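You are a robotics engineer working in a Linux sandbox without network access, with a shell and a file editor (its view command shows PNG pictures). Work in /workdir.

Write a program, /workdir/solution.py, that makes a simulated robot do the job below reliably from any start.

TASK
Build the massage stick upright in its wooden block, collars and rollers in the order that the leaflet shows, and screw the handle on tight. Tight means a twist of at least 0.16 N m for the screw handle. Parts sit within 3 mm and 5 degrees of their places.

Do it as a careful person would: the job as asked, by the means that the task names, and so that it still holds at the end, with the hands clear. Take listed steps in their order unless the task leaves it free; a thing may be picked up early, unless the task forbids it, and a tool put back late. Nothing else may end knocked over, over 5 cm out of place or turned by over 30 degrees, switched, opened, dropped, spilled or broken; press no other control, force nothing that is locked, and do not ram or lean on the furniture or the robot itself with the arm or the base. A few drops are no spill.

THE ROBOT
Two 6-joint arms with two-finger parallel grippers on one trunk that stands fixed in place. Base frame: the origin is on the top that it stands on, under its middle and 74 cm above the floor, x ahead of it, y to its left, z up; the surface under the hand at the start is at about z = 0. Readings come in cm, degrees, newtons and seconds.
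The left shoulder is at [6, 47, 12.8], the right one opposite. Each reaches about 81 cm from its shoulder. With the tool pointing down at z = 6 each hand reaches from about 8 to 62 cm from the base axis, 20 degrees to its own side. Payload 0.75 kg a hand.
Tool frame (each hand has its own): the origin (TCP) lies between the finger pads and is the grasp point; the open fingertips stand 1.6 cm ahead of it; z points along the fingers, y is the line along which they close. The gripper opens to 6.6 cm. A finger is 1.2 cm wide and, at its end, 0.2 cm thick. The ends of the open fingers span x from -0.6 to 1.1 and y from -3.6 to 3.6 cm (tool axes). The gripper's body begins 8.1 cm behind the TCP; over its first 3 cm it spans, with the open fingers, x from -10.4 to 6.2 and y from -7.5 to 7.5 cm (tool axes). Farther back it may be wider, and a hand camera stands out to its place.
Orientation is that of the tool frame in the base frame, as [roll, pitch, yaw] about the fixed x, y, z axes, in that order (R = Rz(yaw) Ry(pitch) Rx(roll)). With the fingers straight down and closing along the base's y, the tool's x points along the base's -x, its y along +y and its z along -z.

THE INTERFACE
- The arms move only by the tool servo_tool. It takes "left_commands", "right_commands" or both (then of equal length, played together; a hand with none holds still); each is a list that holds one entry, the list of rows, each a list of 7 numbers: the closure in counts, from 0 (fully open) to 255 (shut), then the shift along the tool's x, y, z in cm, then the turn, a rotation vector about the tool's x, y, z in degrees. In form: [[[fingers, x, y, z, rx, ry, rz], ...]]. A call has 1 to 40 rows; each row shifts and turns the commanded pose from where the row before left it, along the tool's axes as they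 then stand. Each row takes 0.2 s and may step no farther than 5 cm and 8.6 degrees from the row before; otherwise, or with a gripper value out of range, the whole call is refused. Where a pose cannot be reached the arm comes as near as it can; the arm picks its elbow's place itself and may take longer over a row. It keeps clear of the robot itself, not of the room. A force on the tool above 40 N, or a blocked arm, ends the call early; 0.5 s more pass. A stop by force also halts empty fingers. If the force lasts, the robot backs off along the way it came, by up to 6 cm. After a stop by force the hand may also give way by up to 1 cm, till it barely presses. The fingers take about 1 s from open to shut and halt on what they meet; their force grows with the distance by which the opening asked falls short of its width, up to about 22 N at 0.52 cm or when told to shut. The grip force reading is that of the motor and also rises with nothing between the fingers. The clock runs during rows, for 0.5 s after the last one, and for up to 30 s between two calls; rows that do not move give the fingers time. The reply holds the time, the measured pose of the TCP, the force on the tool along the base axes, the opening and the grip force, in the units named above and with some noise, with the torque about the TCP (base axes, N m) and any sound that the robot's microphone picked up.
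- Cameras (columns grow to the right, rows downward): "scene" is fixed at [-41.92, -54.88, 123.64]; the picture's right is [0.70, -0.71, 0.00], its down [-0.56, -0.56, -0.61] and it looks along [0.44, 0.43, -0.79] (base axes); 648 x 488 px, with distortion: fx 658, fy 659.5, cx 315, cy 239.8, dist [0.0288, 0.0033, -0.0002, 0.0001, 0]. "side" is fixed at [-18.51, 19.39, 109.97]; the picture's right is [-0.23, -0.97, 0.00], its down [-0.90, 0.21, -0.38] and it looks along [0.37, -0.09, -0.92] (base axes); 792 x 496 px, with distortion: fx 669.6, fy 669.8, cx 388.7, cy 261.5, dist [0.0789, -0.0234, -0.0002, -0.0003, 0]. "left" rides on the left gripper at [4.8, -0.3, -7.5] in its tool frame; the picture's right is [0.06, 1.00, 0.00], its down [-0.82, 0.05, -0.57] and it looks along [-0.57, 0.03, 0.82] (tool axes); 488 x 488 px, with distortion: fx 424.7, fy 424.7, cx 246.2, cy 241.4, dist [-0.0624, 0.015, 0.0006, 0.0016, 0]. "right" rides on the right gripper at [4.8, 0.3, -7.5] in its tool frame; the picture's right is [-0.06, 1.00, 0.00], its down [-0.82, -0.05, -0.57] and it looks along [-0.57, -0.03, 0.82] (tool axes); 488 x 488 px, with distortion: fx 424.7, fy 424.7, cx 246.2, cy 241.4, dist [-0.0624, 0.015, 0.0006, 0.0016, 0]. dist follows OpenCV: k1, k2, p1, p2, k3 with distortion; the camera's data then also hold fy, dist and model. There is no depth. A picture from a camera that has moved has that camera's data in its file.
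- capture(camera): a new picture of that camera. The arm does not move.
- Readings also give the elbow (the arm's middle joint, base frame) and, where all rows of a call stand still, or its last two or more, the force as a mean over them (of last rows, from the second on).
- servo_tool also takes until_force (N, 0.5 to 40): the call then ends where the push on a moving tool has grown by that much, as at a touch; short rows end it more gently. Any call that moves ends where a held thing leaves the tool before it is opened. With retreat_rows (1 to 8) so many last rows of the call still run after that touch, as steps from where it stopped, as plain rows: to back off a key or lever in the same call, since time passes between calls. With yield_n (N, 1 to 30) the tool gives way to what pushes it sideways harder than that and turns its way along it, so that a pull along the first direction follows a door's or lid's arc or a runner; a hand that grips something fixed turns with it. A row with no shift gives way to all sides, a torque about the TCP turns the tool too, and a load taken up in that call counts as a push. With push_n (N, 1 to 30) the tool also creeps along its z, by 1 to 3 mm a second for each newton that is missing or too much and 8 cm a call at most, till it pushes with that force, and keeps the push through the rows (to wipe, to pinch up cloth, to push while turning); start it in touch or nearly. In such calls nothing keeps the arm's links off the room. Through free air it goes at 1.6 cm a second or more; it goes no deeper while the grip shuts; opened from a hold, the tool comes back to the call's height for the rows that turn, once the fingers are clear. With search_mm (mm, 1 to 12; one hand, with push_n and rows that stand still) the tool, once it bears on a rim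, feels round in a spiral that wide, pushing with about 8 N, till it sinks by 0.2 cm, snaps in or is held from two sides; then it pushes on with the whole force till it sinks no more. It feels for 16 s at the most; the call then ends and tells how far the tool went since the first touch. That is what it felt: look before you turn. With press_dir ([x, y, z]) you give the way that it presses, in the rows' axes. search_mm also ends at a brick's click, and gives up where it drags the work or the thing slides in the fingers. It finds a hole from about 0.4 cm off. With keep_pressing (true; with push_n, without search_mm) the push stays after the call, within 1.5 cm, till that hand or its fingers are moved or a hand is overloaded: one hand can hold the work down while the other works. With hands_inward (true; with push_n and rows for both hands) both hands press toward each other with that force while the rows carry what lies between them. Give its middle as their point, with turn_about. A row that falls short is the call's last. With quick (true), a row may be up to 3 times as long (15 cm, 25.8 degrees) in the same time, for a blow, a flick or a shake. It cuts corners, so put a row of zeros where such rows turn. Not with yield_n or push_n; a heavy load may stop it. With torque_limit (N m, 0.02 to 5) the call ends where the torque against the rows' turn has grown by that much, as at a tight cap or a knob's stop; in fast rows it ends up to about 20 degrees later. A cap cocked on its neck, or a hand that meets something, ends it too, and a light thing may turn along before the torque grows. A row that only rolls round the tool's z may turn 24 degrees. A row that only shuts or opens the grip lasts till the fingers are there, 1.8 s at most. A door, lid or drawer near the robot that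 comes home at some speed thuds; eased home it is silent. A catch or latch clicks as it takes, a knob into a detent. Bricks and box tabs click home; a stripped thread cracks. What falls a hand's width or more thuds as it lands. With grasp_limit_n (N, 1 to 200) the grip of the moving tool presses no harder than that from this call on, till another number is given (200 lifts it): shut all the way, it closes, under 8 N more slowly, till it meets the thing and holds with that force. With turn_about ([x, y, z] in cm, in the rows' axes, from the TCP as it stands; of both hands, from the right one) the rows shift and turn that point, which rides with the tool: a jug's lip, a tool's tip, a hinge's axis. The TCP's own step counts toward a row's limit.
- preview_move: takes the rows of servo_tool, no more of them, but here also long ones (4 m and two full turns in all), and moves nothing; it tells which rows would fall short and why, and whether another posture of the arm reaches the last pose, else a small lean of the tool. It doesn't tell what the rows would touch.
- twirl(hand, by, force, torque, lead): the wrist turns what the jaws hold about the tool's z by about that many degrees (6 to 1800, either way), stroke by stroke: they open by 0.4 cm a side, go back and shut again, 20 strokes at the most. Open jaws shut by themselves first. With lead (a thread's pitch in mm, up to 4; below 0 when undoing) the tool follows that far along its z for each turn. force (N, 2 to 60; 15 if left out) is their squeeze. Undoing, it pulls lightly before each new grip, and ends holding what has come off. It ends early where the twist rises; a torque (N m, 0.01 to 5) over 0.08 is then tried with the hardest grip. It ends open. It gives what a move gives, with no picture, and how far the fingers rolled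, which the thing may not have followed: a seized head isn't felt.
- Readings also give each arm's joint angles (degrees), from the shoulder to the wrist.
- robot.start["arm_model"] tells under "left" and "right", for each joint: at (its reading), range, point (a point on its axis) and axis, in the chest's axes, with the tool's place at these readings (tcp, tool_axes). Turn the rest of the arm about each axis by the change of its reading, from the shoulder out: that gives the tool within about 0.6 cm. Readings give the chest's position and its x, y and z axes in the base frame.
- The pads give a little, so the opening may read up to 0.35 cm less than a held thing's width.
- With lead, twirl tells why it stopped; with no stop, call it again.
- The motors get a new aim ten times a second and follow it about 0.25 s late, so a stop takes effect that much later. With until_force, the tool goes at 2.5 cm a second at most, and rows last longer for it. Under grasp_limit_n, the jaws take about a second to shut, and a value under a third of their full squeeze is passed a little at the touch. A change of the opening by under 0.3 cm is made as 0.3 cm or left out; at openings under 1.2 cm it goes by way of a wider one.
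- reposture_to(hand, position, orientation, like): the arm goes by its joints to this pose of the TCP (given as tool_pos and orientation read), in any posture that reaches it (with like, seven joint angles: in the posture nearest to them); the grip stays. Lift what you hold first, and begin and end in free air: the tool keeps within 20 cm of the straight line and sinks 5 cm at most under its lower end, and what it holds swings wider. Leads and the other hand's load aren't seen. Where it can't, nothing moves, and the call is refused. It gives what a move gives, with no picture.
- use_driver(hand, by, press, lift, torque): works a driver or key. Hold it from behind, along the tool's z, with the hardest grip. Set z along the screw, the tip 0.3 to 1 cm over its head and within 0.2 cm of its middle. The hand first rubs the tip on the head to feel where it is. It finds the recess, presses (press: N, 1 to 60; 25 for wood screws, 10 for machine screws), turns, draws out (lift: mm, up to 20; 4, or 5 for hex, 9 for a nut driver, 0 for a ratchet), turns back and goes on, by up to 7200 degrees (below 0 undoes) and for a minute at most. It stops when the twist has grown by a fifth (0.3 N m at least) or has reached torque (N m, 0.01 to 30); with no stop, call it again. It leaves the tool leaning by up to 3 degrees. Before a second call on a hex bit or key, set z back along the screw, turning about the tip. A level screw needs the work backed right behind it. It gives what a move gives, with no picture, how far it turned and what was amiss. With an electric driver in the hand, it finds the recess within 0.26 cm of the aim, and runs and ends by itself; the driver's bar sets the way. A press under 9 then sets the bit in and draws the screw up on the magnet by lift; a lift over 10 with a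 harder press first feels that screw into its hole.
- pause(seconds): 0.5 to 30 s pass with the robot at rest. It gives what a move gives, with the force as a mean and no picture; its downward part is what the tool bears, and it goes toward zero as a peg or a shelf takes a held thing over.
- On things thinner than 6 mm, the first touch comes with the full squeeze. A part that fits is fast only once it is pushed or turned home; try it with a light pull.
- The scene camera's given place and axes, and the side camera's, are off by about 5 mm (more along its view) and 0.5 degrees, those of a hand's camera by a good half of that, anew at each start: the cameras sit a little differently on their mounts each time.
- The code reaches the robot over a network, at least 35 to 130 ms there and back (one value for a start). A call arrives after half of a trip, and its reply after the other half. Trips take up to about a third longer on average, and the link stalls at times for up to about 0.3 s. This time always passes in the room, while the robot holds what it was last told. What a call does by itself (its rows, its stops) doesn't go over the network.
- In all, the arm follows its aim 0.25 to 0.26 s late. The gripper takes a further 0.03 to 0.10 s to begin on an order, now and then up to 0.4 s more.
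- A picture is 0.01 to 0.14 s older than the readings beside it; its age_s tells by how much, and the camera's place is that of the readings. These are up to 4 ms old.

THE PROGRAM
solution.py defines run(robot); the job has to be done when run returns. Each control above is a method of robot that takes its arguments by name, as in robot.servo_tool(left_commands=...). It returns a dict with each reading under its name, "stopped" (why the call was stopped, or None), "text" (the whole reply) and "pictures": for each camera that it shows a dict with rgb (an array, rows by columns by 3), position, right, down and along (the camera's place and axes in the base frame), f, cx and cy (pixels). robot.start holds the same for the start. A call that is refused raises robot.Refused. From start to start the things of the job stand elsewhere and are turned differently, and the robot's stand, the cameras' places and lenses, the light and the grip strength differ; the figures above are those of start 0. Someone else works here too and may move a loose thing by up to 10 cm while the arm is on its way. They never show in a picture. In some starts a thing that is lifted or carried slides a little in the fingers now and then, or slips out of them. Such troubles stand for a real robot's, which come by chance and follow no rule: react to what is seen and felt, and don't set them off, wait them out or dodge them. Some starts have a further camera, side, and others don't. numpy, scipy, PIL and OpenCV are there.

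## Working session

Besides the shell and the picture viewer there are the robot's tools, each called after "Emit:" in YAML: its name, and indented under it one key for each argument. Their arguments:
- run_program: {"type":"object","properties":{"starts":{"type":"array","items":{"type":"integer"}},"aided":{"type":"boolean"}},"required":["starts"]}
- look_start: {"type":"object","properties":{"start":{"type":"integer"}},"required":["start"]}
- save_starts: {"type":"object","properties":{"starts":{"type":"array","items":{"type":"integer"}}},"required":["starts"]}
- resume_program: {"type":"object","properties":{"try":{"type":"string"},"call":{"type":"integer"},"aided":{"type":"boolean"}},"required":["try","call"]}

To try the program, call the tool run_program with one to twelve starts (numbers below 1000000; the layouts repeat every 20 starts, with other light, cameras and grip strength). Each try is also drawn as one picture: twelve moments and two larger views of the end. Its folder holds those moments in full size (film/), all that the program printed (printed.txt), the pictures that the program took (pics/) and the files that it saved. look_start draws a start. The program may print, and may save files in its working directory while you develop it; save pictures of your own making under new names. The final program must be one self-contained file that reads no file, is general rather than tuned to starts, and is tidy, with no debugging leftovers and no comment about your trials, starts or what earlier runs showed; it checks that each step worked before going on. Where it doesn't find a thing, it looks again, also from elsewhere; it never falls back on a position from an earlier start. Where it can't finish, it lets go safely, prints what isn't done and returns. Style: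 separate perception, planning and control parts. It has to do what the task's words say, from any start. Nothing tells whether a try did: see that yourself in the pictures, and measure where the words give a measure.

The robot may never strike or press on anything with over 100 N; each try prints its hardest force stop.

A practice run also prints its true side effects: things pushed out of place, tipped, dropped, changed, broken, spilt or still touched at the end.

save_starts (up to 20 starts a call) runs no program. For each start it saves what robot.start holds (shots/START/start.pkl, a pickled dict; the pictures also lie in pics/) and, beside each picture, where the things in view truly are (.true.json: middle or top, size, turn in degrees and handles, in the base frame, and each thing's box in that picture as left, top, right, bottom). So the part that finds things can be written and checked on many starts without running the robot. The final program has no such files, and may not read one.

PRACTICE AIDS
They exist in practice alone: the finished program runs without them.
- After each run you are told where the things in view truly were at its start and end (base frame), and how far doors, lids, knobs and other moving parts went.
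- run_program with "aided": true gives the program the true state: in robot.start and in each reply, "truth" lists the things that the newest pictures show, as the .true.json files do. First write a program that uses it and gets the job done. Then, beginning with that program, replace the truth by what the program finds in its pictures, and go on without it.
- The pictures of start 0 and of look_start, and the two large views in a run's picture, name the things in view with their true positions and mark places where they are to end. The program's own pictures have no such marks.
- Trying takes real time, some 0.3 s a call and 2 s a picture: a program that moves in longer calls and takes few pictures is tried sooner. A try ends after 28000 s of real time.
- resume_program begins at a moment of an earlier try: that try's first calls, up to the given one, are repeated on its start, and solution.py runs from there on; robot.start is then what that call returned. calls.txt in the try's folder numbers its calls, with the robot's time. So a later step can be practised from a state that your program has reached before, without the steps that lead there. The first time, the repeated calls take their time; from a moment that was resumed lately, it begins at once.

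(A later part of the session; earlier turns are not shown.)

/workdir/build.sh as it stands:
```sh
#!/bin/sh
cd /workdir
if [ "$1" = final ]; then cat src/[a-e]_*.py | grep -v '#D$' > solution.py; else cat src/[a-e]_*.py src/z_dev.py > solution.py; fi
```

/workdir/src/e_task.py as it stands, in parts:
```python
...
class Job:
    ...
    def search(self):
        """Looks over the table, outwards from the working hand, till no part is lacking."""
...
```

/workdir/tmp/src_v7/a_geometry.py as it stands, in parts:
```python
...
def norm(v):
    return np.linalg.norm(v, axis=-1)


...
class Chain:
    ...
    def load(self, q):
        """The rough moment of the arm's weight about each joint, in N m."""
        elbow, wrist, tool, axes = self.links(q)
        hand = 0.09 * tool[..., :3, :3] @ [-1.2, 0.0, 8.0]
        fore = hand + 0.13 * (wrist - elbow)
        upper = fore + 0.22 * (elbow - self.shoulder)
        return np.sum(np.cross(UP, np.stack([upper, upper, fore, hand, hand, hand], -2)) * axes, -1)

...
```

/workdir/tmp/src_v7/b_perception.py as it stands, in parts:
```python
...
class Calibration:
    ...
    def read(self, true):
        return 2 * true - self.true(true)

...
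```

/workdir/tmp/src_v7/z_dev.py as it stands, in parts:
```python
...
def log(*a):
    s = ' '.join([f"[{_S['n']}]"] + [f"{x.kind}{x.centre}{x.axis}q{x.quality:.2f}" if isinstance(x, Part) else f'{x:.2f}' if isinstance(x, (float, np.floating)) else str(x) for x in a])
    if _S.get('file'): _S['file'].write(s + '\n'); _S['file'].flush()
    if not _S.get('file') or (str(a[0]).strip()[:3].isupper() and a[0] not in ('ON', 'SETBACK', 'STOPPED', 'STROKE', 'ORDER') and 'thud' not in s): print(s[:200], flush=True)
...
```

```bash
cd /workdir && grep -n -E "SETBACK|load|fetch|grip |TEXT|STOPPED|AGAIN|FORGOT|ON " runs/033_start76/log.txt | sed -n 15,60p | cut -c1-230; echo; grep -n -E "SETBACK|load|fetch|grip |TEXT|STOPPED|AGAIN|FORGOT|ON " runs/033_start75/log.txt | sed -n 18,50p | cut -c1-230
```

```text
187:[136]     grip 3.99
188:[138]     load smooth[0.31 0.02 0.44][ 0.44 -0.   -0.9 ]q1.00 was [ 0.19 -0.    0.52] err[-0.27  0.15  0.12] tilt 1
191:[141]     load smooth[0.29 0.02 0.52][ 0.44  0.   -0.9 ]q0.97 was [0.31 0.02 0.44] err[-0.46  0.09  0.06] tilt 29
196:[145]     load smooth[0.3  0.02 0.48][ 0.44  0.   -0.9 ]q0.98 was [0.29 0.02 0.52] err[-0.46  0.02  0.11] tilt 1
209:[158] TEXT heard: thud
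215:[161] ON smooth
217:[162]   fetch left ribbed[ 0.45 17.11  1.2 ][0. 0. 1.]q1.00 7.05
227:[172]     grip 3.95
228:[174]     load ribbed[0.42 0.01 0.38][ 0.44 -0.   -0.9 ]q1.00 was [ 0.29 -0.    0.44] err[-0.49  0.13  0.18] tilt 2
231:[177]     load ribbed[0.44 0.01 0.38][ 0.44 -0.   -0.9 ]q1.00 was [0.42 0.01 0.38] err[-0.73 -0.    0.09] tilt 29
236:[181]     load ribbed[0.43 0.02 0.39][ 0.44 -0.   -0.9 ]q0.98 was [0.44 0.01 0.38] err[-0.51  0.03  0.11] tilt 0
255:[198] ON ribbed
257:[199]   fetch left ribbed[18.14 44.06  1.2 ][0. 0. 1.]q0.96 5.71
267:[209]     grip 3.97
268:[211]     load ribbed[-0.83  0.19  1.68][ 0.07 -0.   -1.  ]q0.17 was [ 0.34 -0.    0.53] err[ 0.2   0.15 -1.24] tilt 68
270:[213]     load ribbed[-0.99  0.27  1.94][ 0.07 -0.   -1.  ]q0.33 was [ 0.34 -0.    0.53] err[-0.82 -0.01 -1.56] tilt 41
271:[213] SETBACK the ribbed does not sit well in the fingers
272:[214]     load ribbed[-0.9   0.2   1.79][ 0.14  0.   -0.99]q0.27 was [ 0.34 -0.    0.53] err[-0.76 -0.05 -1.39] tilt 40
274:[216]     load ribbed[-0.98  0.29  1.89][ 0.11  0.   -0.99]q0.29 was [ 0.34 -0.    0.53] err[-0.97 -0.11 -1.53] tilt 39
275:[216] SETBACK the ribbed does not sit well in the fingers
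276:[217]     load ribbed[-0.89  0.2   1.77][ 0.18  0.   -0.98]q0.24 was [ 0.34 -0.    0.53] err[-0.86 -0.11 -1.4 ] tilt 39
278:[219]     load ribbed[-0.76  0.14  1.54][-0.03  0.   -1.  ]q0.20 was [ 0.34 -0.    0.53] err[-0.64 -0.08 -1.17] tilt 40
279:[219] SETBACK the ribbed does not sit well in the fingers
289:[229] TEXT left hand out of reach, approached as far as the arm can: row 1 (row 1: the arm can't take that pose from this posture; short by 0.0 cm and 3.0 degrees)
291:[232]   fetch left ribbed[17.  -6.   1.2][0. 0. 1.]q1.00 6.74
294:[234] SETBACK the ribbed is no longer where it was
297:[236]   AGAIN ribbed[16.58 -6.79  2.08][0.86 0.51 0.04]q0.74
299:[238]   AGAIN ribbed[16.58 -6.79  2.08][0.86 0.51 0.04]q0.74
302:[241]   fetch left ribbed[16.58 -6.79  2.1 ][-0.86 -0.51 -0.07]q0.74 5.25
313:[252]     grip 3.95
314:[254]     load ribbed[0.34 0.03 0.45][ 0.83  0.   -0.56]q0.97 was [ 0.29 -0.    0.44] err[-0.53  0.05  0.12] tilt 90
317:[258]     load ribbed[0.39 0.01 0.52][ 0.89  0.   -0.45]q1.00 was [0.34 0.03 0.45] err[-0.68 -0.    0.09] tilt 172
325:[265]     load ribbed[0.39 0.01 0.52][ 0.89  0.   -0.45]q1.00 was [0.39 0.01 0.52] err[-0.59  0.08  0.07] tilt 179
344:[282] ON ribbed
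346:[283]   fetch right smooth[ 19.78 -32.76   1.2 ][0. 0. 1.]q1.00 6.42
356:[293]     grip 3.95
357:[295]     load smooth[ 0.27 -0.01  0.45][ 0.59 -0.   -0.81]q0.83 was [ 0.18 -0.    0.54] err[-0.83 -0.16  0.15] tilt 2
360:[298]     load smooth[ 0.24 -0.01  0.47][ 0.59 -0.   -0.81]q0.92 was [ 0.27 -0.01  0.45] err[-0.43  0.04  0.08] tilt 19
364:[301]     load smooth[ 0.23 -0.02  0.43][ 0.59 -0.   -0.81]q0.94 was [ 0.24 -0.01  0.47] err[-0.51 -0.02  0.12] tilt 1
382:[317] ON smooth
384:[318]   fetch right knobbly[  5.71 -18.75   1.2 ][0. 0. 1.]q0.89 5.96
394:[328]     grip 3.99
395:[330]     load knobbly[ 0.37 -0.02  0.46][ 0.59 -0.   -0.81]q0.98 was [ 0.34 -0.    0.46] err[-0.75 -0.05  0.04] tilt 2
398:[333]     load knobbly[ 0.39 -0.01  0.43][ 0.59  0.   -0.81]q0.98 was [ 0.37 -0.02  0.46] err[-0.41  0.02  0.12] tilt 20
403:[337]     load knobbly[ 0.36 -0.02  0.45][ 0.59  0.   -0.81]q1.00 was [ 0.39 -0.01  0.43] err[-0.49  0.06  0.1 ] tilt 1
420:[352] ON knobbly

192:[137]     load smooth[ 0.33 -0.    0.52][ 0.43 -0.   -0.9 ]q1.00 was [ 0.34 -0.01  0.52] err[ 0.22 -0.1   0.01] tilt 28
195:[139]     load smooth[ 0.33 -0.    0.51][ 0.43 -0.   -0.9 ]q0.94 was [ 0.33 -0.    0.52] err[ 0.18 -0.08 -0.  ] tilt 30
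202:[145]     load smooth[ 0.34 -0.01  0.48][ 0.43 -0.   -0.9 ]q0.95 was [ 0.33 -0.    0.51] err[ 0.05 -0.02  0.06] tilt 1
219:[160] ON smooth
221:[161]   fetch left ribbed[ 5.41 34.05  1.2 ][0. 0. 1.]q1.00 6.20
231:[171]     grip 3.97
232:[173]     load ribbed[ 0.41 -0.    0.56][ 0.92 -0.   -0.39]q0.99 was [ 0.31 -0.    0.48] err[ 0.36 -0.15  0.16] tilt 41
233:[173] SETBACK the ribbed has swung in the fingers
234:[174]     load ribbed[ 0.41 -0.    0.57][ 0.92 -0.   -0.39]q0.99 was [ 0.41 -0.    0.56] err[ 0.36 -0.13  0.18] tilt 41
237:[177]     load ribbed[ 0.38 -0.    0.63][ 0.92 -0.   -0.39]q0.96 was [ 0.41 -0.    0.57] err[-0.2  -0.36 -0.06] tilt 11
248:[187]     load ribbed[0.39 0.01 0.62][ 0.92 -0.   -0.39]q0.87 was [ 0.38 -0.    0.63] err[-0.16 -0.35 -0.02] tilt 2
266:[203] ON ribbed
268:[204]   fetch right ribbed[  0.23 -34.67   1.2 ][0. 0. 1.]q1.00 6.48
278:[214]     grip 3.94
279:[216]     load ribbed[ 0.43 -0.01  0.57][ 0.74  0.   -0.67]q1.00 was [ 0.31 -0.    0.64] err[-0.32  0.08  0.21] tilt 22
280:[216] SETBACK the ribbed has swung in the fingers
281:[217]     load ribbed[ 0.43 -0.02  0.57][ 0.74  0.   -0.67]q1.00 was [ 0.43 -0.01  0.57] err[-0.37  0.07  0.13] tilt 22
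284:[220]     load ribbed[ 0.4  -0.03  0.58][ 0.74  0.   -0.67]q0.96 was [ 0.43 -0.02  0.57] err[0.29 0.02 0.05] tilt 7
291:[226]     load ribbed[ 0.41 -0.03  0.57][ 0.74  0.   -0.67]q0.82 was [ 0.4  -0.03  0.58] err[ 0.26 -0.    0.05] tilt 0
311:[244] ON ribbed
313:[245]   fetch left smooth[-0.99 12.14  1.2 ][0. 0. 1.]q0.90 6.57
323:[255]     grip 4.0
324:[257]     load smooth[0.24 0.02 0.66][ 0.44  0.   -0.9 ]q0.98 was [ 0.23 -0.    0.55] err[ 0.21 -0.03 -0.11] tilt 1
327:[260]     load smooth[0.24 0.02 0.71][ 0.44  0.   -0.9 ]q1.00 was [0.24 0.02 0.66] err[-0.36 -0.52 -0.18] tilt 29
333:[265]     load smooth[0.24 0.02 0.7 ][ 0.44  0.   -0.9 ]q0.89 was [0.24 0.02 0.71] err[-0.27 -0.48 -0.1 ] tilt 1
351:[281] ON smooth
353:[282]   fetch right knobbly[ 23.32 -14.02   1.2 ][0. 0. 1.]q1.00 7.21
362:[291]     grip 3.97
363:[293]     load knobbly[ 0.28 -0.01  0.8 ][ 0.43  0.   -0.9 ]q1.00 was [ 0.36 -0.    0.62] err[-0.23 -0.16 -0.22] tilt 1
366:[296]     load knobbly[ 0.26 -0.02  0.81][ 0.43  0.   -0.9 ]q1.00 was [ 0.28 -0.01  0.8 ] err[ 0.26  0.18 -0.19] tilt 30
370:[299]     load knobbly[ 0.28 -0.02  0.79][ 0.43  0.   -0.9 ]q1.00 was [ 0.26 -0.02  0.81] err[ 0.17  0.09 -0.17] tilt 1
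389:[316] ON knobbly
391:[317]   fetch right collar[23.75 -2.1   0.5 ][0. 0. 1.]q0.93 6.04
```

```bash
cd /workdir && grep -n -E "SETBACK|load|fetch|grip |TEXT|STOPPED|AGAIN|FORGOT|ON " runs/033_start74/log.txt | sed -n 48,75p | cut -c1-230; cat sv.py
```

```text
394:[317]     load collar[0.28 0.01 1.13][ 0.44  0.   -0.9 ]q1.00 was [0.23 0.   1.16] err[-0.09  0.01  0.05] tilt 1
397:[320]     load collar[0.29 0.01 1.16][ 0.44  0.   -0.9 ]q0.94 was [0.28 0.01 1.13] err[0.17 0.01 0.04] tilt 29
401:[323]     load collar[0.29 0.01 1.14][ 0.44  0.   -0.9 ]q1.00 was [0.29 0.01 1.16] err[ 0.08 -0.07 -0.  ] tilt 1
415:[335] ON collar
417:[336]   fetch right handle[ 10.9  -14.02   1.65][-0.96 -0.28  0.  ]q0.92 6.70
428:[347]     grip 2.84
429:[349]     load handle[0.38 0.   2.36][0.99 0.   0.13]q0.62 was [ 1.17 -0.   -0.02] err[-0.49  0.08  1.09] tilt 98
430:[349] SETBACK the handle has swung in the fingers
431:[350] STOPPED stopped in row 1 (right hand): the held thing left the tool; the commanded pose is now the measured one
432:[351] SETBACK the right arm was stopped: stopped in row 1 (right hand): the held thing left the tool; the commanded pose is now the measured one
435:[354]   AGAIN handle[ 14.36 -14.02   1.65][-0.96 -0.27  0.  ]q1.00
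438:[357]   fetch right handle[ 14.35 -14.07   1.65][-0.96 -0.27  0.  ]q1.00 7.10
448:[367]     grip 2.84
449:[369]     load handle[1.42 0.   0.04][ 0.89 -0.01 -0.46]q0.91 was [ 1.26 -0.    0.01] err[-0.25  0.08 -0.15] tilt 91
451:[371]     load handle[1.42 0.01 0.07][ 0.89 -0.   -0.46]q0.93 was [1.42 0.   0.04] err[-0.53  0.22 -0.24] tilt 7
454:[373]     load handle[1.41 0.01 0.09][ 0.89 -0.01 -0.46]q0.86 was [1.42 0.01 0.07] err[-0.55  0.26 -0.35] tilt 7
461:[379]     load handle[1.38 0.01 0.11][ 0.89 -0.01 -0.46]q0.90 was [1.41 0.01 0.09] err[-0.51  0.25 -0.23] tilt 1
491:[412]     regrip handle[12.91  0.19 32.02][-0.01 -0.    1.  ]q0.89 [-0.08 -0.04  0.12] [([13.4, 0.0, 32.2], -90.0, 0)] [([13.4, 0.1, 14.6], -92.0, 0)] [([13.5, 0.1, 2.3], -90.0, 0)]
493:[417]     regrip handle[12.96  0.26 32.  ][-0.  0.  1.]q0.92 [-0.04  0.03  0.1 ] [([13.5, 0.1, 32.2], -142.0, 0)] [([13.5, 0.1, 14.6], -92.0, 0)] [([13.5, 0.1, 2.3], -90.0, 0)]
496:[423]     regrip handle[12.82  0.14 31.91][-0.01 -0.    1.  ]q0.90 [-0.17 -0.09  0.01] [([13.4, 0.0, 32.2], 134.0, 0)] [([13.4, 0.1, 14.6], -92.0, 0)] [([13.5, 0.1, 2.3], -90.0, 0)]
499:[429]     regrip handle[12.82  0.25 31.93][-0.01  0.    1.  ]q0.92 [-0.17  0.02  0.03] [([13.4, 0.1, 32.2], 50.0, 0)] [([13.4, 0.1, 14.6], -92.0, 0)] [([13.5, 0.1, 2.3], -90.0, 0)]
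502:[435]     regrip handle[12.89  0.26 31.88][-0.01  0.    1.  ]q0.90 [-0.11  0.03 -0.02] [([13.4, 0.1, 32.1], -34.0, 0)] [([13.4, 0.1, 14.6], -92.0, 0)] [([13.5, 0.1, 2.3], -90.0, 0)]
505:[441]     regrip handle[12.86  0.21 31.86][-0.01 -0.    1.  ]q0.91 [-0.14 -0.02 -0.04] [([13.4, 0.1, 32.1], -118.0, 0)] [([13.4, 0.1, 14.6], -92.0, 0)] [([13.5, 0.1, 2.3], -90.0, 0)]
508:[447]     regrip handle[12.8   0.26 31.83][-0.01 -0.    1.  ]q0.95 [-0.2   0.03 -0.07] [([13.3, 0.1, 32.1], 158.0, 0)] [([13.4, 0.2, 14.6], -92.0, 0)] [([13.5, 0.1, 2.3], -90.0, 0)]
512:[454]     regrip handle[12.75  0.19 31.81][-0.01 -0.    1.  ]q0.92 [-0.25 -0.04 -0.09] [([13.3, 0.1, 32.0], 74.0, 0)] [([13.3, 0.1, 14.6], -92.0, 0)] [([13.5, 0.1, 2.3], -90.0, 0)]
515:[460]     regrip handle[12.8   0.31 31.77][-0.01 -0.    1.  ]q0.92 [-0.2   0.08 -0.13] [([13.3, 0.2, 32.0], -11.0, 0)] [([13.4, 0.2, 14.6], -92.0, 0)] [([13.5, 0.1, 2.3], -90.0, 0)]
518:[466]     regrip handle[12.76  0.17 31.73][-0.01 -0.    1.  ]q0.92 [-0.23 -0.06 -0.17] [([13.3, 0.1, 32.0], -95.0, 0)] [([13.4, 0.1, 14.6], -92.0, 0)] [([13.5, 0.1, 2.3], -90.0, 0)]
521:[472]     regrip handle[12.77  0.27 31.68][-0.01 -0.    1.  ]q0.87 [-0.22  0.04 -0.22] [([13.3, 0.1, 31.9], -179.0, 0)] [([13.4, 0.2, 14.6], -92.0, 0)] [([13.5, 0.1, 2.3], -90.0, 0)]
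import sys,glob
from lib import *
ims=[]; d=None
for k in sys.argv[2:]:
    if ':' in k: r,k=k.split(':'); d=(glob.glob(f'runs/{r}') or glob.glob(f'runs/{r}_*') or ['tmp/replay'])[0]
    im=cv2.imread(f'{d}/v{k}.png'); im=(255*(im/255.)**.8).astype(np.uint8); cv2.putText(im,k,(5,20),0,.7,(0,255,255),2); ims.append(im)
n=int(sys.argv[1]); o=tile(ims,n)
if n>3: o=cv2.resize(o,None,fx=3/n,fy=3/n,interpolation=cv2.INTER_AREA)
cv2.imwrite('tmp/a.png',o)
```

```bash
cd /workdir && sed -n 257,270p runs/033_start76/log.txt | cut -c1-200; ls runs/033_start76/v20*.png runs/033_start75/v1[67]*.png;  python3 sv.py 3 033_start76:202 211 213 033_start75:173 216 033_start74:349 || true
```

```text
[199]   fetch left ribbed[18.14 44.06  1.2 ][0. 0. 1.]q0.96 5.71
[200]     travel left [22.55 43.28  9.7 ] [-12.   0. 121.  -1.  84.  -1.] miss [0.23 0.42 0.12]
[201]     pick ribbed[18.34 44.05  1.65][0. 0. 1.]q1.00 [0.12 0.03 0.  ]
[202]       settle [-0.15  0.01 -0.22] [-0.31 -0.06  0.55  0.18 -0.71 -0.19]
[203]     pick ribbed[18.29 44.11  1.5 ][0. 0. 1.]q1.00 [0.   0.04 0.  ]
[204]       creep [ 0.02 -0.02 -0.01] 2.63 lag 0.07 [ 0.2 -0.2  1.8]
[205]       creep [ 0.01 -0.02 -0.01] 1.83 lag 0 [0.7 0.8 1.8]
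[206]       creep [-0.    0.04  0.  ] 1.22 lag 0.09 [ 1.5 -0.6  1.3]
[207]       creep [-0.    0.03  0.  ] 0.46 lag 0.03 [0.6 0.3 1.1]
[208]       creep [-0.04 -0.06  0.01] 0.02 lag 0.09 [1.2 0.  1.3]
[209]     grip 3.97
[211]     load ribbed[-0.83  0.19  1.68][ 0.07 -0.   -1.  ]q0.17 was [ 0.34 -0.    0.53] err[ 0.2   0.15 -1.24] tilt 68
[212]     travel left [ 9.98  8.29 34.51] [ -60.    5.   80.  -54.   85. -100.] miss [ 0.42  0.04 -0.08]
[213]     load ribbed[-0.99  0.27  1.94][ 0.07 -0.   -1.  ]q0.33 was [ 0.34 -0.    0.53] err[-0.82 -0.01 -1.56] tilt 41
runs/033_start75/v16.png
runs/033_start75/v160.png
runs/033_start75/v163.png
runs/033_start75/v165.png
runs/033_start75/v173.png
runs/033_start75/v174.png
runs/033_start75/v177.png
runs/033_start76/v20.png
runs/033_start76/v201.png
runs/033_start76/v203.png[ WARN:0@0.008] global loadsave.cpp:275 findDecoder imread_('runs/033_start76/v202.png'): can't open/read file: check file path/integrity
Traceback (most recent call last):
  File "/workdir/sv.py", line 6, in <module>
    im=cv2.imread(f'{d}/v{k}.png'); im=(255*(im/255.)**.8).astype(np.uint8); cv2.putText(im,k,(5,20),0,.7,(0,255,255),2); ims.append(im)
                                             ~~^~~~~
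TypeError: unsupported operand type(s) for /: 'NoneType' and 'float'
```

```bash
cd /workdir && python3 sv.py 3 033_start76:203 211 213 033_start75:173 216 033_start74:349
```

```text
(no output)
```

View /workdir/tmp/a.png

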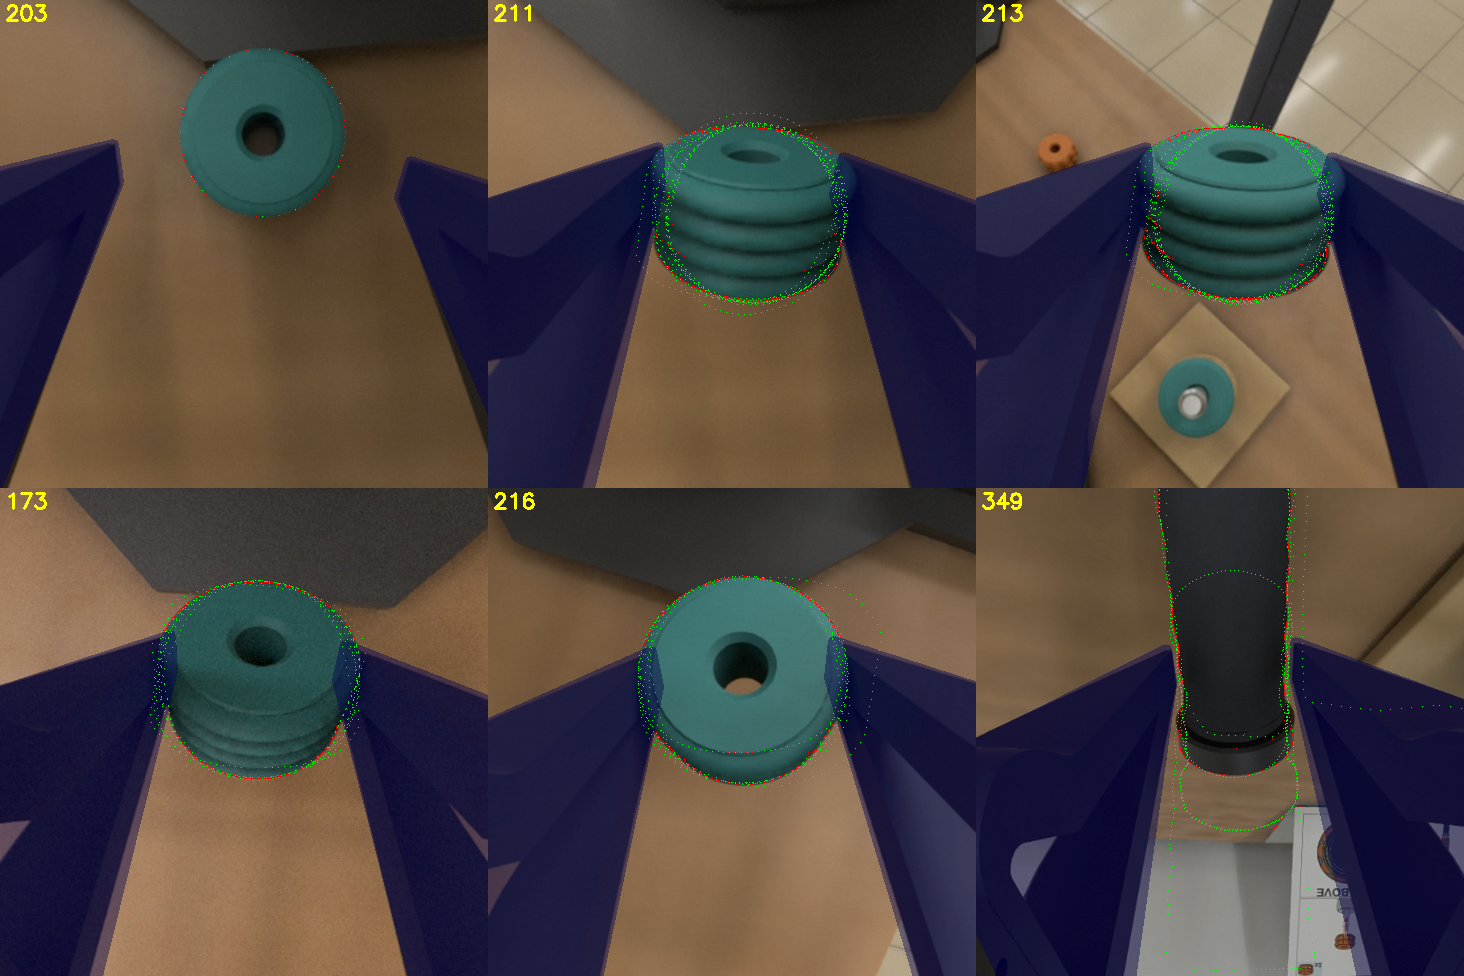

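```bash
cd /workdir && cat > tmp/h8.py <<'E'
import glob,re,numpy as np
rows=[]
for d in sorted(glob.glob('runs/0[1-3]*_start*')):
    s=int(d.split('start')[1])
    try: L=open(d+'/log.txt').read().split('\n')
    except: continue
    f=None;g=None
    for l in L:
        if ' fetch ' in l: f=l; g=None
        elif '  grip ' in l and f: g=l
        elif ' load ' in l and g:
            m=re.search(r'fetch (\w+) (\w+)\[([^\]]*)\]\[([^\]]*)\]',f); t=re.search(r'tilt (\d+)',l); w=re.search(r'was \[([^\]]*)\]',l)
            if m and t:
                c=np.array(m[3].split(),float); ax=np.array(m[4].split(),float)
                if ax[2]>.9 and m[2]!='handle':
                    dist=np.hypot(c[0]-6,abs(c[1])-47)
                    rows.append((m[2],int(t[1]),round(dist,1),d[5:],g,w[1]))
            f=g=None
for k in ('collar','smooth','ribbed','knobbly'):
    R=[r for r in rows if r[0]==k]; B=[r for r in R if 6<r[1]<174]
    print(k,len(R),len(B),'near base',sum(r[2]<15 for r in R),sum(r[2]<15 for r in B))
    for r in B: print('   ',r)
print('near base all:'); 
for r in rows:
    if r[2]<14.5: print('   ',r)
E
python3 tmp/h8.py
```

```text
collar 88 20 near base 1 0
    ('collar', 29, np.float64(35.4), '015_start3', '[60]     grip 2.88', '0.22 0.   1.08')
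    ('collar', 30, np.float64(25.0), '015_start3', '[305]     grip 2.83', '0.29 0.   1.09')
    ('collar', 30, np.float64(20.1), '015_start8', '[117]     grip 2.87', '0.27 0.   1.16')
    ('collar', 28, np.float64(17.0), '015_start8', '[365]     grip 2.87', '0.25 0.   1.36')
    ('collar', 19, np.float64(46.0), '017_start20', '[56]     grip 2.86', '0.41 0.   1.44')
    ('collar', 28, np.float64(22.9), '017_start21', '[58]     grip 2.87', '0.27 0.   1.18')
    ('collar', 29, np.float64(49.0), '017_start22', '[59]     grip 2.85', '0.16 0.   1.18')
    ('collar', 28, np.float64(36.2), '017_start22', '[358]     grip 2.89', '0.28 0.   1.28')
    ('collar', 27, np.float64(23.8), '017_start24', '[56]     grip 2.88', '0.33 0.   1.22')
    ('collar', 29, np.float64(19.7), '017_start25', '[58]     grip 2.88', '0.26 0.   1.25')
    ('collar', 29, np.float64(23.9), '017_start27', '[120]     grip 2.86', '0.35 0.   1.27')
    ('collar', 29, np.float64(18.2), '017_start29', '[58]     grip 2.88', '0.31 0.   1.2 ')
    ('collar', 19, np.float64(49.9), '017_start29', '[412]     grip 2.88', '0.19 0.   1.35')
    ('collar', 28, np.float64(19.4), '017_start30', '[60]     grip 2.91', '0.22 0.   1.21')
    ('collar', 19, np.float64(19.3), '017_start30', '[306]     grip 2.88', '0.29 0.   1.36')
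    ('collar', 19, np.float64(22.0), '017_start31', '[61]     grip 2.83', '0.31 0.   1.25')
    ('collar', 29, np.float64(31.0), '017_start33', '[54]     grip 2.85', '0.28 0.   1.32')
    ('collar', 29, np.float64(20.3), '017_start36', '[59]     grip 2.89', '0.29 0.   1.25')
    ('collar', 19, np.float64(49.2), '017_start36', '[384]     grip 2.85', '0.31 0.   1.25')
    ('collar', 29, np.float64(28.3), '017_start37', '[58]     grip 2.88', '0.31 0.   1.13')
smooth 87 19 near base 3 2
    ('smooth', 29, np.float64(35.1), '015_start3', '[128]     grip 3.96', '0.35 0.   0.62')
    ('smooth', 29, np.float64(37.0), '015_start3', '[230]     grip 3.96', '0.15 0.   0.6 ')
    ('smooth', 29, np.float64(42.2), '015_start8', '[190]     grip 3.98', '0.19 0.   0.46')
    ('smooth', 29, np.float64(25.9), '015_start8', '[296]     grip 3.98', '0.38 0.   0.46')
    ('smooth', 29, np.float64(47.0), '017_start20', '[125]     grip 3.94', '0.37 0.   0.5 ')
    ('smooth', 29, np.float64(18.3), '017_start21', '[128]     grip 3.98', '0.39 0.   0.53')
    ('smooth', 30, np.float64(30.1), '017_start22', '[128]     grip 3.95', '0.36 0.   0.55')
    ('smooth', 9, np.float64(12.6), '017_start22', '[234]     grip 3.95', '0.34 0.   0.6 ')
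    ('smooth', 30, np.float64(49.6), '017_start22', '[292]     grip 3.94', '0.22 0.   0.45')
    ('smooth', 27, np.float64(24.3), '017_start29', '[127]     grip 3.94', '0.3  0.   0.42')
    ('smooth', 20, np.float64(34.0), '017_start29', '[234]     grip 3.94', '0.22 0.   0.48')
    ('smooth', 30, np.float64(22.9), '017_start30', '[125]     grip 3.96', '0.31 0.   0.54')
    ('smooth', 29, np.float64(42.5), '017_start30', '[234]     grip 3.96', '0.04 0.   0.56')
    ('smooth', 29, np.float64(44.2), '017_start31', '[137]     grip 3.97', '0.25 0.   0.5 ')
    ('smooth', 29, np.float64(27.6), '017_start33', '[133]     grip 3.94', '0.28 0.   0.58')
    ('smooth', 29, np.float64(18.4), '017_start36', '[131]     grip 3.98', '0.32 0.   0.49')
    ('smooth', 19, np.float64(19.9), '017_start36', '[276]     grip 3.94', '0.33 0.   0.48')
    ('smooth', 159, np.float64(48.7), '018_start1005', '[254]     grip 3.94', '0.11 0.   0.53')
    ('smooth', 38, np.float64(12.7), '023_start42', '[272]     grip 3.94', ' 0.31 -0.    0.5 ')
ribbed 85 20 near base 9 7
    ('ribbed', 29, np.float64(14.6), '015_start3', '[162]     grip 3.96', '0.31 0.   0.52')
    ('ribbed', 29, np.float64(36.3), '015_start3', '[195]     grip 3.98', '0.4  0.   0.63')
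    ('ribbed', 29, np.float64(31.3), '015_start8', '[227]     grip 3.95', '0.24 0.   0.46')
    ('ribbed', 19, np.float64(46.8), '015_start8', '[262]     grip 3.94', '0.41 0.   0.43')
    ('ribbed', 20, np.float64(34.1), '017_start20', '[160]     grip 3.94', '0.3  0.   0.48')
    ('ribbed', 29, np.float64(29.7), '017_start21', '[162]     grip 3.93', '0.26 0.   0.54')
    ('ribbed', 29, np.float64(28.6), '017_start22', '[163]     grip 3.98', '0.32 0.   0.5 ')
    ('ribbed', 19, np.float64(32.9), '017_start22', '[199]     grip 3.98', '0.22 0.   0.65')
    ('ribbed', 29, np.float64(23.3), '017_start29', '[162]     grip 3.94', '0.29 0.   0.51')
    ('ribbed', 29, np.float64(43.0), '017_start29', '[199]     grip 3.94', '0.15 0.   0.68')
    ('ribbed', 29, np.float64(32.0), '017_start30', '[163]     grip 3.96', '0.19 0.   0.42')
    ('ribbed', 29, np.float64(16.8), '017_start30', '[200]     grip 3.99', '0.22 0.   0.46')
    ('ribbed', 29, np.float64(24.7), '017_start31', '[173]     grip 3.93', '0.12 0.   0.47')
    ('ribbed', 29, np.float64(30.4), '017_start36', '[166]     grip 3.94', '0.17 0.   0.41')
    ('ribbed', 19, np.float64(12.5), '017_start36', '[200]     grip 3.98', '0.35 0.   0.59')
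    ('ribbed', 32, np.float64(13.7), '025_start55', '[176]     grip 3.94', ' 0.32 -0.    0.59')
    ('ribbed', 53, np.float64(12.9), '025_start55', '[219]     grip 3.98', ' 0.37 -0.    0.59')
    ('ribbed', 41, np.float64(13.0), '033_start75', '[171]     grip 3.97', ' 0.31 -0.    0.48')
    ('ribbed', 22, np.float64(13.6), '033_start75', '[214]     grip 3.94', ' 0.31 -0.    0.64')
    ('ribbed', 68, np.float64(12.5), '033_start76', '[209]     grip 3.97', ' 0.34 -0.    0.53')
knobbly 89 21 near base 0 0
    ('knobbly', 29, np.float64(22.8), '015_start3', '[93]     grip 3.96', '0.25 0.   0.55')
    ('knobbly', 28, np.float64(43.0), '015_start3', '[267]     grip 3.96', '0.08 0.   0.52')
    ('knobbly', 29, np.float64(39.5), '015_start8', '[152]     grip 3.97', '0.26 0.   0.45')
    ('knobbly', 19, np.float64(30.8), '015_start8', '[332]     grip 3.94', '0.17 0.   0.43')
    ('knobbly', 35, np.float64(23.3), '017_start20', '[92]     grip 3.96', '0.27 0.   0.47')
    ('knobbly', 29, np.float64(20.2), '017_start21', '[92]     grip 3.98', '0.29 0.   0.47')
    ('knobbly', 30, np.float64(18.1), '017_start22', '[96]     grip 3.95', '0.23 0.   0.49')
    ('knobbly', 18, np.float64(26.3), '017_start22', '[325]     grip 3.94', '0.32 0.   0.3 ')
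    ('knobbly', 29, np.float64(33.0), '017_start24', '[91]     grip 3.96', '0.36 0.   0.34')
    ('knobbly', 29, np.float64(31.0), '017_start25', '[93]     grip 3.96', '0.29 0.   0.48')
    ('knobbly', 29, np.float64(44.0), '017_start27', '[155]     grip 3.94', '0.3  0.   0.43')
    ('knobbly', 30, np.float64(18.2), '017_start29', '[92]     grip 3.94', '0.3  0.   0.54')
    ('knobbly', 18, np.float64(39.5), '017_start29', '[270]     grip 3.9', '0.14 0.   2.05')
    ('knobbly', 18, np.float64(20.0), '017_start30', '[93]     grip 3.96', '0.31 0.   0.53')
    ('knobbly', 19, np.float64(24.6), '017_start30', '[269]     grip 3.96', '0.27 0.   0.45')
    ('knobbly', 29, np.float64(16.0), '017_start31', '[97]     grip 3.97', '0.31 0.   0.56')
    ('knobbly', 29, np.float64(40.2), '017_start33', '[92]     grip 3.97', '0.19 0.   0.48')
    ('knobbly', 29, np.float64(27.5), '017_start36', '[94]     grip 3.94', '0.38 0.   0.48')
    ('knobbly', 18, np.float64(28.4), '017_start36', '[335]     grip 3.98', '0.21 0.   0.55')
    ('knobbly', 29, np.float64(21.6), '017_start37', '[92]     grip 3.98', '0.36 0.   0.54')
    ('knobbly', 161, np.float64(48.4), '018_start1006', '[261]     grip 3.94', '0.11 0.   0.52')
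near base all:
    ('smooth', 9, np.float64(12.6), '017_start22', '[234]     grip 3.95', '0.34 0.   0.6 ')
    ('ribbed', 19, np.float64(12.5), '017_start36', '[200]     grip 3.98', '0.35 0.   0.59')
    ('smooth', 38, np.float64(12.7), '023_start42', '[272]     grip 3.94', ' 0.31 -0.    0.5 ')
    ('ribbed', 32, np.float64(13.7), '025_start55', '[176]     grip 3.94', ' 0.32 -0.    0.59')
    ('ribbed', 53, np.float64(12.9), '025_start55', '[219]     grip 3.98', ' 0.37 -0.    0.59')
    ('ribbed', 180, np.float64(12.9), '032_start71', '[264]     grip 3.98', ' 0.3  -0.    0.61')
    ('ribbed', 41, np.float64(13.0), '033_start75', '[171]     grip 3.97', ' 0.31 -0.    0.48')
    ('ribbed', 22, np.float64(13.6), '033_start75', '[214]     grip 3.94', ' 0.31 -0.    0.64')
    ('ribbed', 68, np.float64(12.5), '033_start76', '[209]     grip 3.97', ' 0.34 -0.    0.53')
    ('collar', 1, np.float64(13.6), '033_start78', '[61]     grip 2.85', ' 0.27 -0.    1.28')
```

```bash
cd /workdir && cat > tmp/h9.py <<'E'
import sys,pickle,numpy as np
d,side,a,b=sys.argv[1],sys.argv[2],int(sys.argv[3]),int(sys.argv[4])
f=open(f'runs/{d}/rec.pkl','rb'); pickle.load(f); n=0
while n<b:
    name,kw,o=pickle.load(f); n+=1
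    if n>=a:
        print(n,name,str(kw)[:420])
        p=o.get(side+'_tool_pos')
        print('    ',o.get('time_s'),p,o.get(side+'_orientation'),o.get(side+'_force'),o.get(side+'_grip_width'),o.get(side+'_grasp_force'),o.get(side+'_joint angles'))
        if p is not None: P=np.array(p)
        for t in o.get('truth') or []:
            if t.get('centre') and np.linalg.norm(np.array(t['centre'])-P)<6: print('      truth',t['name'],t['centre'],t.get('tilt'))
E
python3 tmp/h9.py 033_start76 left 206 211; python3 tmp/h9.py 033_start75 left 169 173;  python3 tmp/h9.py 033_start76 left 170 174
```

```text
206 servo_tool {'left_commands': [[[19, -0.005, 0.004, 0.233, 0.056, -0.037, 0.061], [19, -0.005, 0.005, 0.233, 0.054, -0.037, 0.062], [19, -0.005, 0.005, 0.233, 0.054, -0.037, 0.062]]]}
     303.2 [19.46, 43.6, 2.79] [-178.0, -25.3, 169.2] [1.5, -0.6, 1.3] 6.06 0.1 [11.1, -6.5, 0.0, 145.0, 2.4, 66.9, -0.7]
      truth ribbed roller [18.4, 44.1, 1.2] 0
207 servo_tool {'left_commands': [[[19, 0.002, 0.015, 0.233, 0.051, 0.055, -0.165], [19, 0.002, 0.016, 0.233, 0.049, 0.056, -0.165], [19, 0.002, 0.016, 0.233, 0.049, 0.056, -0.165]]]}
     304.4 [19.14, 43.67, 2.1] [-178.0, -25.4, 169.6] [0.6, 0.3, 1.1] 6.06 0.0 [10.9, -5.6, 0.0, 146.0, 2.5, 65.1, -0.7]
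      truth ribbed roller [18.4, 44.1, 1.2] 0
208 servo_tool {'left_commands': [[[19, 0.003, 0.017, 0.248, -0.019, 0.039, -0.082], [19, 0.003, 0.018, 0.248, -0.02, 0.039, -0.082]]]}
     305.4 [18.99, 43.79, 1.7] [-178.0, -25.4, 169.9] [1.2, 0.0, 1.3] 6.06 0.0 [10.6, -5.1, 0.0, 146.7, 2.5, 63.9, -0.7]
      truth ribbed roller [18.4, 44.1, 1.2] 0
209 servo_tool {'left_commands': [[[255, -0.0, -0.0, -0.0, 0.001, -0.001, -0.0], [255, -0.0, 0.0, 0.0, 0.0, 0.0, 0.0], [255, -0.0, 0.0, 0.0, 0.0, 0.0, 0.0]]]}
     306.9 [18.96, 43.79, 1.61] [-178.0, -25.6, 169.9] [-0.2, 0.6, 2.1] 3.97 26.0 [10.6, -4.8, 0.0, 146.7, 2.5, 63.8, -0.7]
      truth ribbed roller [18.4, 44.2, 1.2] 0
210 servo_tool {'left_commands': [[[255, 0.882, -0.083, -1.802, 0.058, 0.001, 0.131], [255, 0.883, -0.082, -1.8, 0.044, 0.002, 0.133], [255, 0.882, -0.081, -1.799, 0.031, 0.002, 0.133]]]}
     308.1 [18.64, 43.86, 7.14] [-178.0, -26.4, 170.0] [2.1, -0.7, -3.5] 3.95 26.2 [10.5, -14.7, 0.0, 142.4, 2.3, 78.8, 0.0]
      truth ribbed roller [18.4, 44.2, 6.4] 68
211 capture {'camera': 'left'}
     None None None None None None None
      truth ribbed roller [18.4, 44.2, 6.4] 68
169 servo_tool {'left_commands': [[[19, -0.023, -0.024, 0.232, -0.002, -0.014, 0.067], [19, -0.025, -0.024, 0.231, -0.001, -0.018, 0.066], [19, -0.025, -0.024, 0.231, -0.0, -0.018, 0.066]]]}
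     251.2 [6.63, 33.76, 2.09] [179.4, -27.1, 84.9] [0.5, 0.6, 1.4] 6.08 0.0 [91.0, -4.7, 0.0, 145.8, -2.7, 66.0, -2.6]
      truth ribbed roller [5.2, 34.2, 1.2] 0
170 servo_tool {'left_commands': [[[19, -0.005, -0.029, 0.211, -0.042, -0.025, 0.122], [19, -0.006, -0.03, 0.211, -0.041, -0.029, 0.122]]]}
     252.1 [6.58, 33.92, 1.66] [179.4, -27.1, 84.8] [0.4, -1.8, 6.1] 6.08 0.1 [91.2, -4.1, 0.0, 146.4, -2.7, 64.8, -2.5]
      truth ribbed roller [5.2, 34.2, 1.2] 0
171 servo_tool {'left_commands': [[[255, 0.001, 0.0, 0.001, -0.001, 0.004, 0.0], [255, 0.0, 0.0, 0.0, -0.0, -0.0, 0.0], [255, 0.0, 0.0, 0.0, -0.0, -0.0, 0.0]]]}
     253.7 [6.87, 33.98, 1.64] [179.1, -27.2, 85.0] [3.2, 0.8, 6.0] 3.97 23.0 [90.6, -4.2, 0.0, 146.5, -3.2, 64.8, -2.5]
      truth ribbed roller [5.5, 34.2, 1.2] 0
172 servo_tool {'left_commands': [[[255, 0.694, 0.051, -1.327, -0.087, 0.02, -0.203], [255, 0.692, 0.05, -1.328, -0.071, 0.015, -0.206], [255, 0.691, 0.049, -1.328, -0.056, 0.013, -0.207], [255, 0.69, 0.047, -1.328, -0.041, 0.012, -0.205]]]}
     255.0 [6.81, 33.91, 7.2] [179.1, -26.8, 85.4] [-0.2, -5.4, -5.3] 3.97 22.0 [90.6, -14.4, 0.0, 142.1, -2.7, 79.1, -3.1]
      truth ribbed roller [5.4, 34.3, 6.6] 41
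173 capture {'camera': 'left'}
     None None None None None None None
      truth ribbed roller [5.4, 34.3, 6.6] 41
170 servo_tool {'left_commands': [[[19, 0.016, 0.002, 0.234, -0.087, 0.022, -0.047], [19, 0.016, 0.001, 0.234, -0.087, 0.023, -0.047], [19, 0.016, 0.001, 0.234, -0.087, 0.023, -0.046]]]}
     257.1 [-0.15, 16.86, 1.91] [-179.1, -25.0, 20.3] [-1.4, -0.9, 1.0] 6.08 0.1 [112.7, 15.7, 0.0, 116.3, -18.9, 67.5, -36.6]
      truth ribbed roller [0.9, 16.9, 1.2] 0
171 servo_tool {'left_commands': [[[19, 0.009, 0.025, 0.207, 0.119, -0.057, 0.24], [19, 0.01, 0.025, 0.207, 0.119, -0.056, 0.24]]]}
     258.1 [0.13, 16.82, 1.48] [-178.9, -25.0, 19.9] [0.2, -0.5, 1.5] 6.08 0.0 [112.3, 16.2, 0.0, 116.6, -19.1, 66.7, -37.0]
      truth ribbed roller [0.9, 16.9, 1.2] 0
172 servo_tool {'left_commands': [[[255, -0.0, 0.0, -0.0, -0.0, -0.001, -0.0], [255, 0.0, -0.0, 0.0, -0.0, 0.0, 0.0], [255, 0.0, -0.0, 0.0, -0.0, 0.0, 0.0]]]}
     259.6 [0.14, 16.83, 1.44] [-178.9, -25.1, 19.9] [-3.2, -0.4, 7.4] 3.95 26.2 [112.3, 16.2, 0.0, 116.6, -19.2, 66.7, -36.9]
      truth ribbed roller [1.0, 16.8, 1.2] 0
173 servo_tool {'left_commands': [[[255, 0.631, -0.033, -1.361, 0.004, -0.035, 0.061], [255, 0.631, -0.033, -1.36, 0.002, -0.032, 0.063], [255, 0.631, -0.033, -1.36, -0.001, -0.03, 0.065], [255, 0.631, -0.033, -1.36, -0.003, -0.028, 0.066]]]}
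     261.0 [0.38, 16.98, 6.35] [-177.4, -26.0, 18.7] [-0.5, 0.1, -2.1] 3.95 26.4 [112.1, 10.8, 0.0, 113.3, -18.2, 76.1, -41.1]
      truth ribbed roller [1.3, 17.0, 6.1] 2
174 capture {'camera': 'left'}
     None None None None None None None
      truth ribbed roller [1.3, 17.0, 6.1] 2
```

```bash
cd /workdir && sed -n 205,212p runs/033_start76/calls.txt | cut -c1-160; cat > solution.py <<'E'
import numpy as np
def run(robot):
    for k in range(6):
        o = robot.servo_tool(left_commands=[[[255, 0.22, -0.02, -0.45, 0, 0, 0]] * 2])
        p = np.array(o['left_tool_pos'])
        print(k, p, o['left_orientation'], o['left_force'], o['left_joint angles'],
              [(t['centre'], t.get('tilt')) for t in o.get('truth') or [] if t.get('centre') and np.linalg.norm(p - t['centre']) < 5])
E
```

```text
205 302.1 s servo_tool
206 303.2 s servo_tool
207 304.4 s servo_tool
208 305.4 s servo_tool
209 306.9 s servo_tool
210 308.1 s servo_tool
211 308.1 s capture
212 315.2 s servo_tool
```

Emit:
resume_program:
  try: "033_start76"
  call: 209
  aided: true

```text
start 76: the program ran to its end; ended at 313 s after 6 calls; force stops 0; side effects: ms ribbed1 is still touched; picture: runs/034_start76/film.png
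truly, at the start (base frame, cm): end collar middle [30.4, -3.7, 0.5], turned 39.0 degrees; knobbly roller middle [18.1, 22.1, 1.2], turned 100.0 degrees; smooth roller middle [20.6, -32.5, 1.2], turned -42.0 degrees; ribbed roller middle [18.4, 44.1, 1.2], turned -131.0 degrees; ribbed roller middle [0.9, 16.9, 1.2], turned -43.0 degrees; smooth roller middle [5.5, 28.5, 1.2], turned 35.0 degrees; knobbly roller middle [6.5, -18.6, 1.2], turned -131.0 degrees; end collar middle [21.7, 33.7, 0.5], turned -49.0 degrees; screw handle middle [25.9, 6.3, 1.7], turned 49.0 degrees; handled rod middle [13.5, 10.0, 14.6], turned -90.0 degrees; wooden block middle [13.5, 10.0, 2.3], turned -90.0 degrees; leaflet middle [43.2, 34.4, 13.3], turned -89.0 degrees
truly, at the end (base frame, cm): end collar middle [30.4, -3.7, 0.5], turned 39.0 degrees; knobbly roller middle [13.4, 10.0, 12.4], turned 120.0 degrees; smooth roller middle [20.6, -32.5, 1.2], turned -42.0 degrees; ribbed roller middle [18.3, 44.2, 6.4], turned -108.0 degrees; ribbed roller middle [13.5, 10.0, 17.2], turned -78.0 degrees; smooth roller middle [13.5, 10.0, 14.8], turned 100.0 degrees; knobbly roller middle [6.5, -18.6, 1.2], turned -131.0 degrees; end collar middle [13.5, 10.0, 10.7], turned 169.0 degrees; screw handle middle [25.9, 6.3, 1.7], turned 49.0 degrees; leaflet middle [43.2, 34.4, 13.3], turned -89.0 degrees; handled rod middle [13.5, 10.0, 14.6], turned -90.0 degrees; wooden block middle [13.5, 10.0, 2.3], turned -90.0 degrees
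0 [18.76 43.82  2.22] [-178.0, -25.8, 169.8] [4.3, -0.3, -5.4] [10.6, -6.2, 0.0, 146.6, 2.4, 65.5, -0.7] [([18.2, 44.2, 1.8], 0)]
1 [18.92 43.84  3.11] [-178.1, -25.5, 169.9] [7.7, 0.8, -11.9] [10.6, -8.0, 0.0, 145.8, 2.2, 67.7, -0.5] [([18.4, 44.2, 2.6], 10)]
2 [19.01 43.87  4.22] [-178.3, -25.2, 170.1] [8.7, 0.3, -10.2] [10.6, -10.2, 0.0, 144.9, 2.1, 70.5, -0.2] [([18.5, 44.3, 3.5], 40)]
3 [18.81 43.89  5.24] [-178.4, -25.9, 170.3] [3.7, 0.5, -5.7] [10.6, -11.8, 0.0, 144.1, 2.1, 73.7, 0.2] [([18.4, 44.3, 4.5], 66)]
4 [18.79 43.86  6.24] [-178.4, -26.0, 170.3] [3.3, 0.1, -5.5] [10.7, -13.4, 0.0, 143.2, 2.1, 76.2, 0.4] [([18.4, 44.2, 5.5], 66)]
5 [18.75 43.79  7.2 ] [-178.4, -25.7, 170.4] [4.9, -1.3, -4.9] [10.9, -15.3, 0.0, 142.4, 2.2, 78.5, 0.7] [([18.3, 44.2, 6.4], 68)]
```

```bash
cd /workdir && ./build.sh && ls runs/034_start76/film runs/034_start76
```

```text
runs/034_start76:
calls.txt
film
film.png
printed.txt
solution.py

runs/034_start76/film:
00_0s.png
01_25s.png
02_38s.png
03_57s.png
04_106s.png
05_125s.png
06_139s.png
07_167s.png
08_200s.png
09_235s.png
10_268s.png
11_313s.png
```

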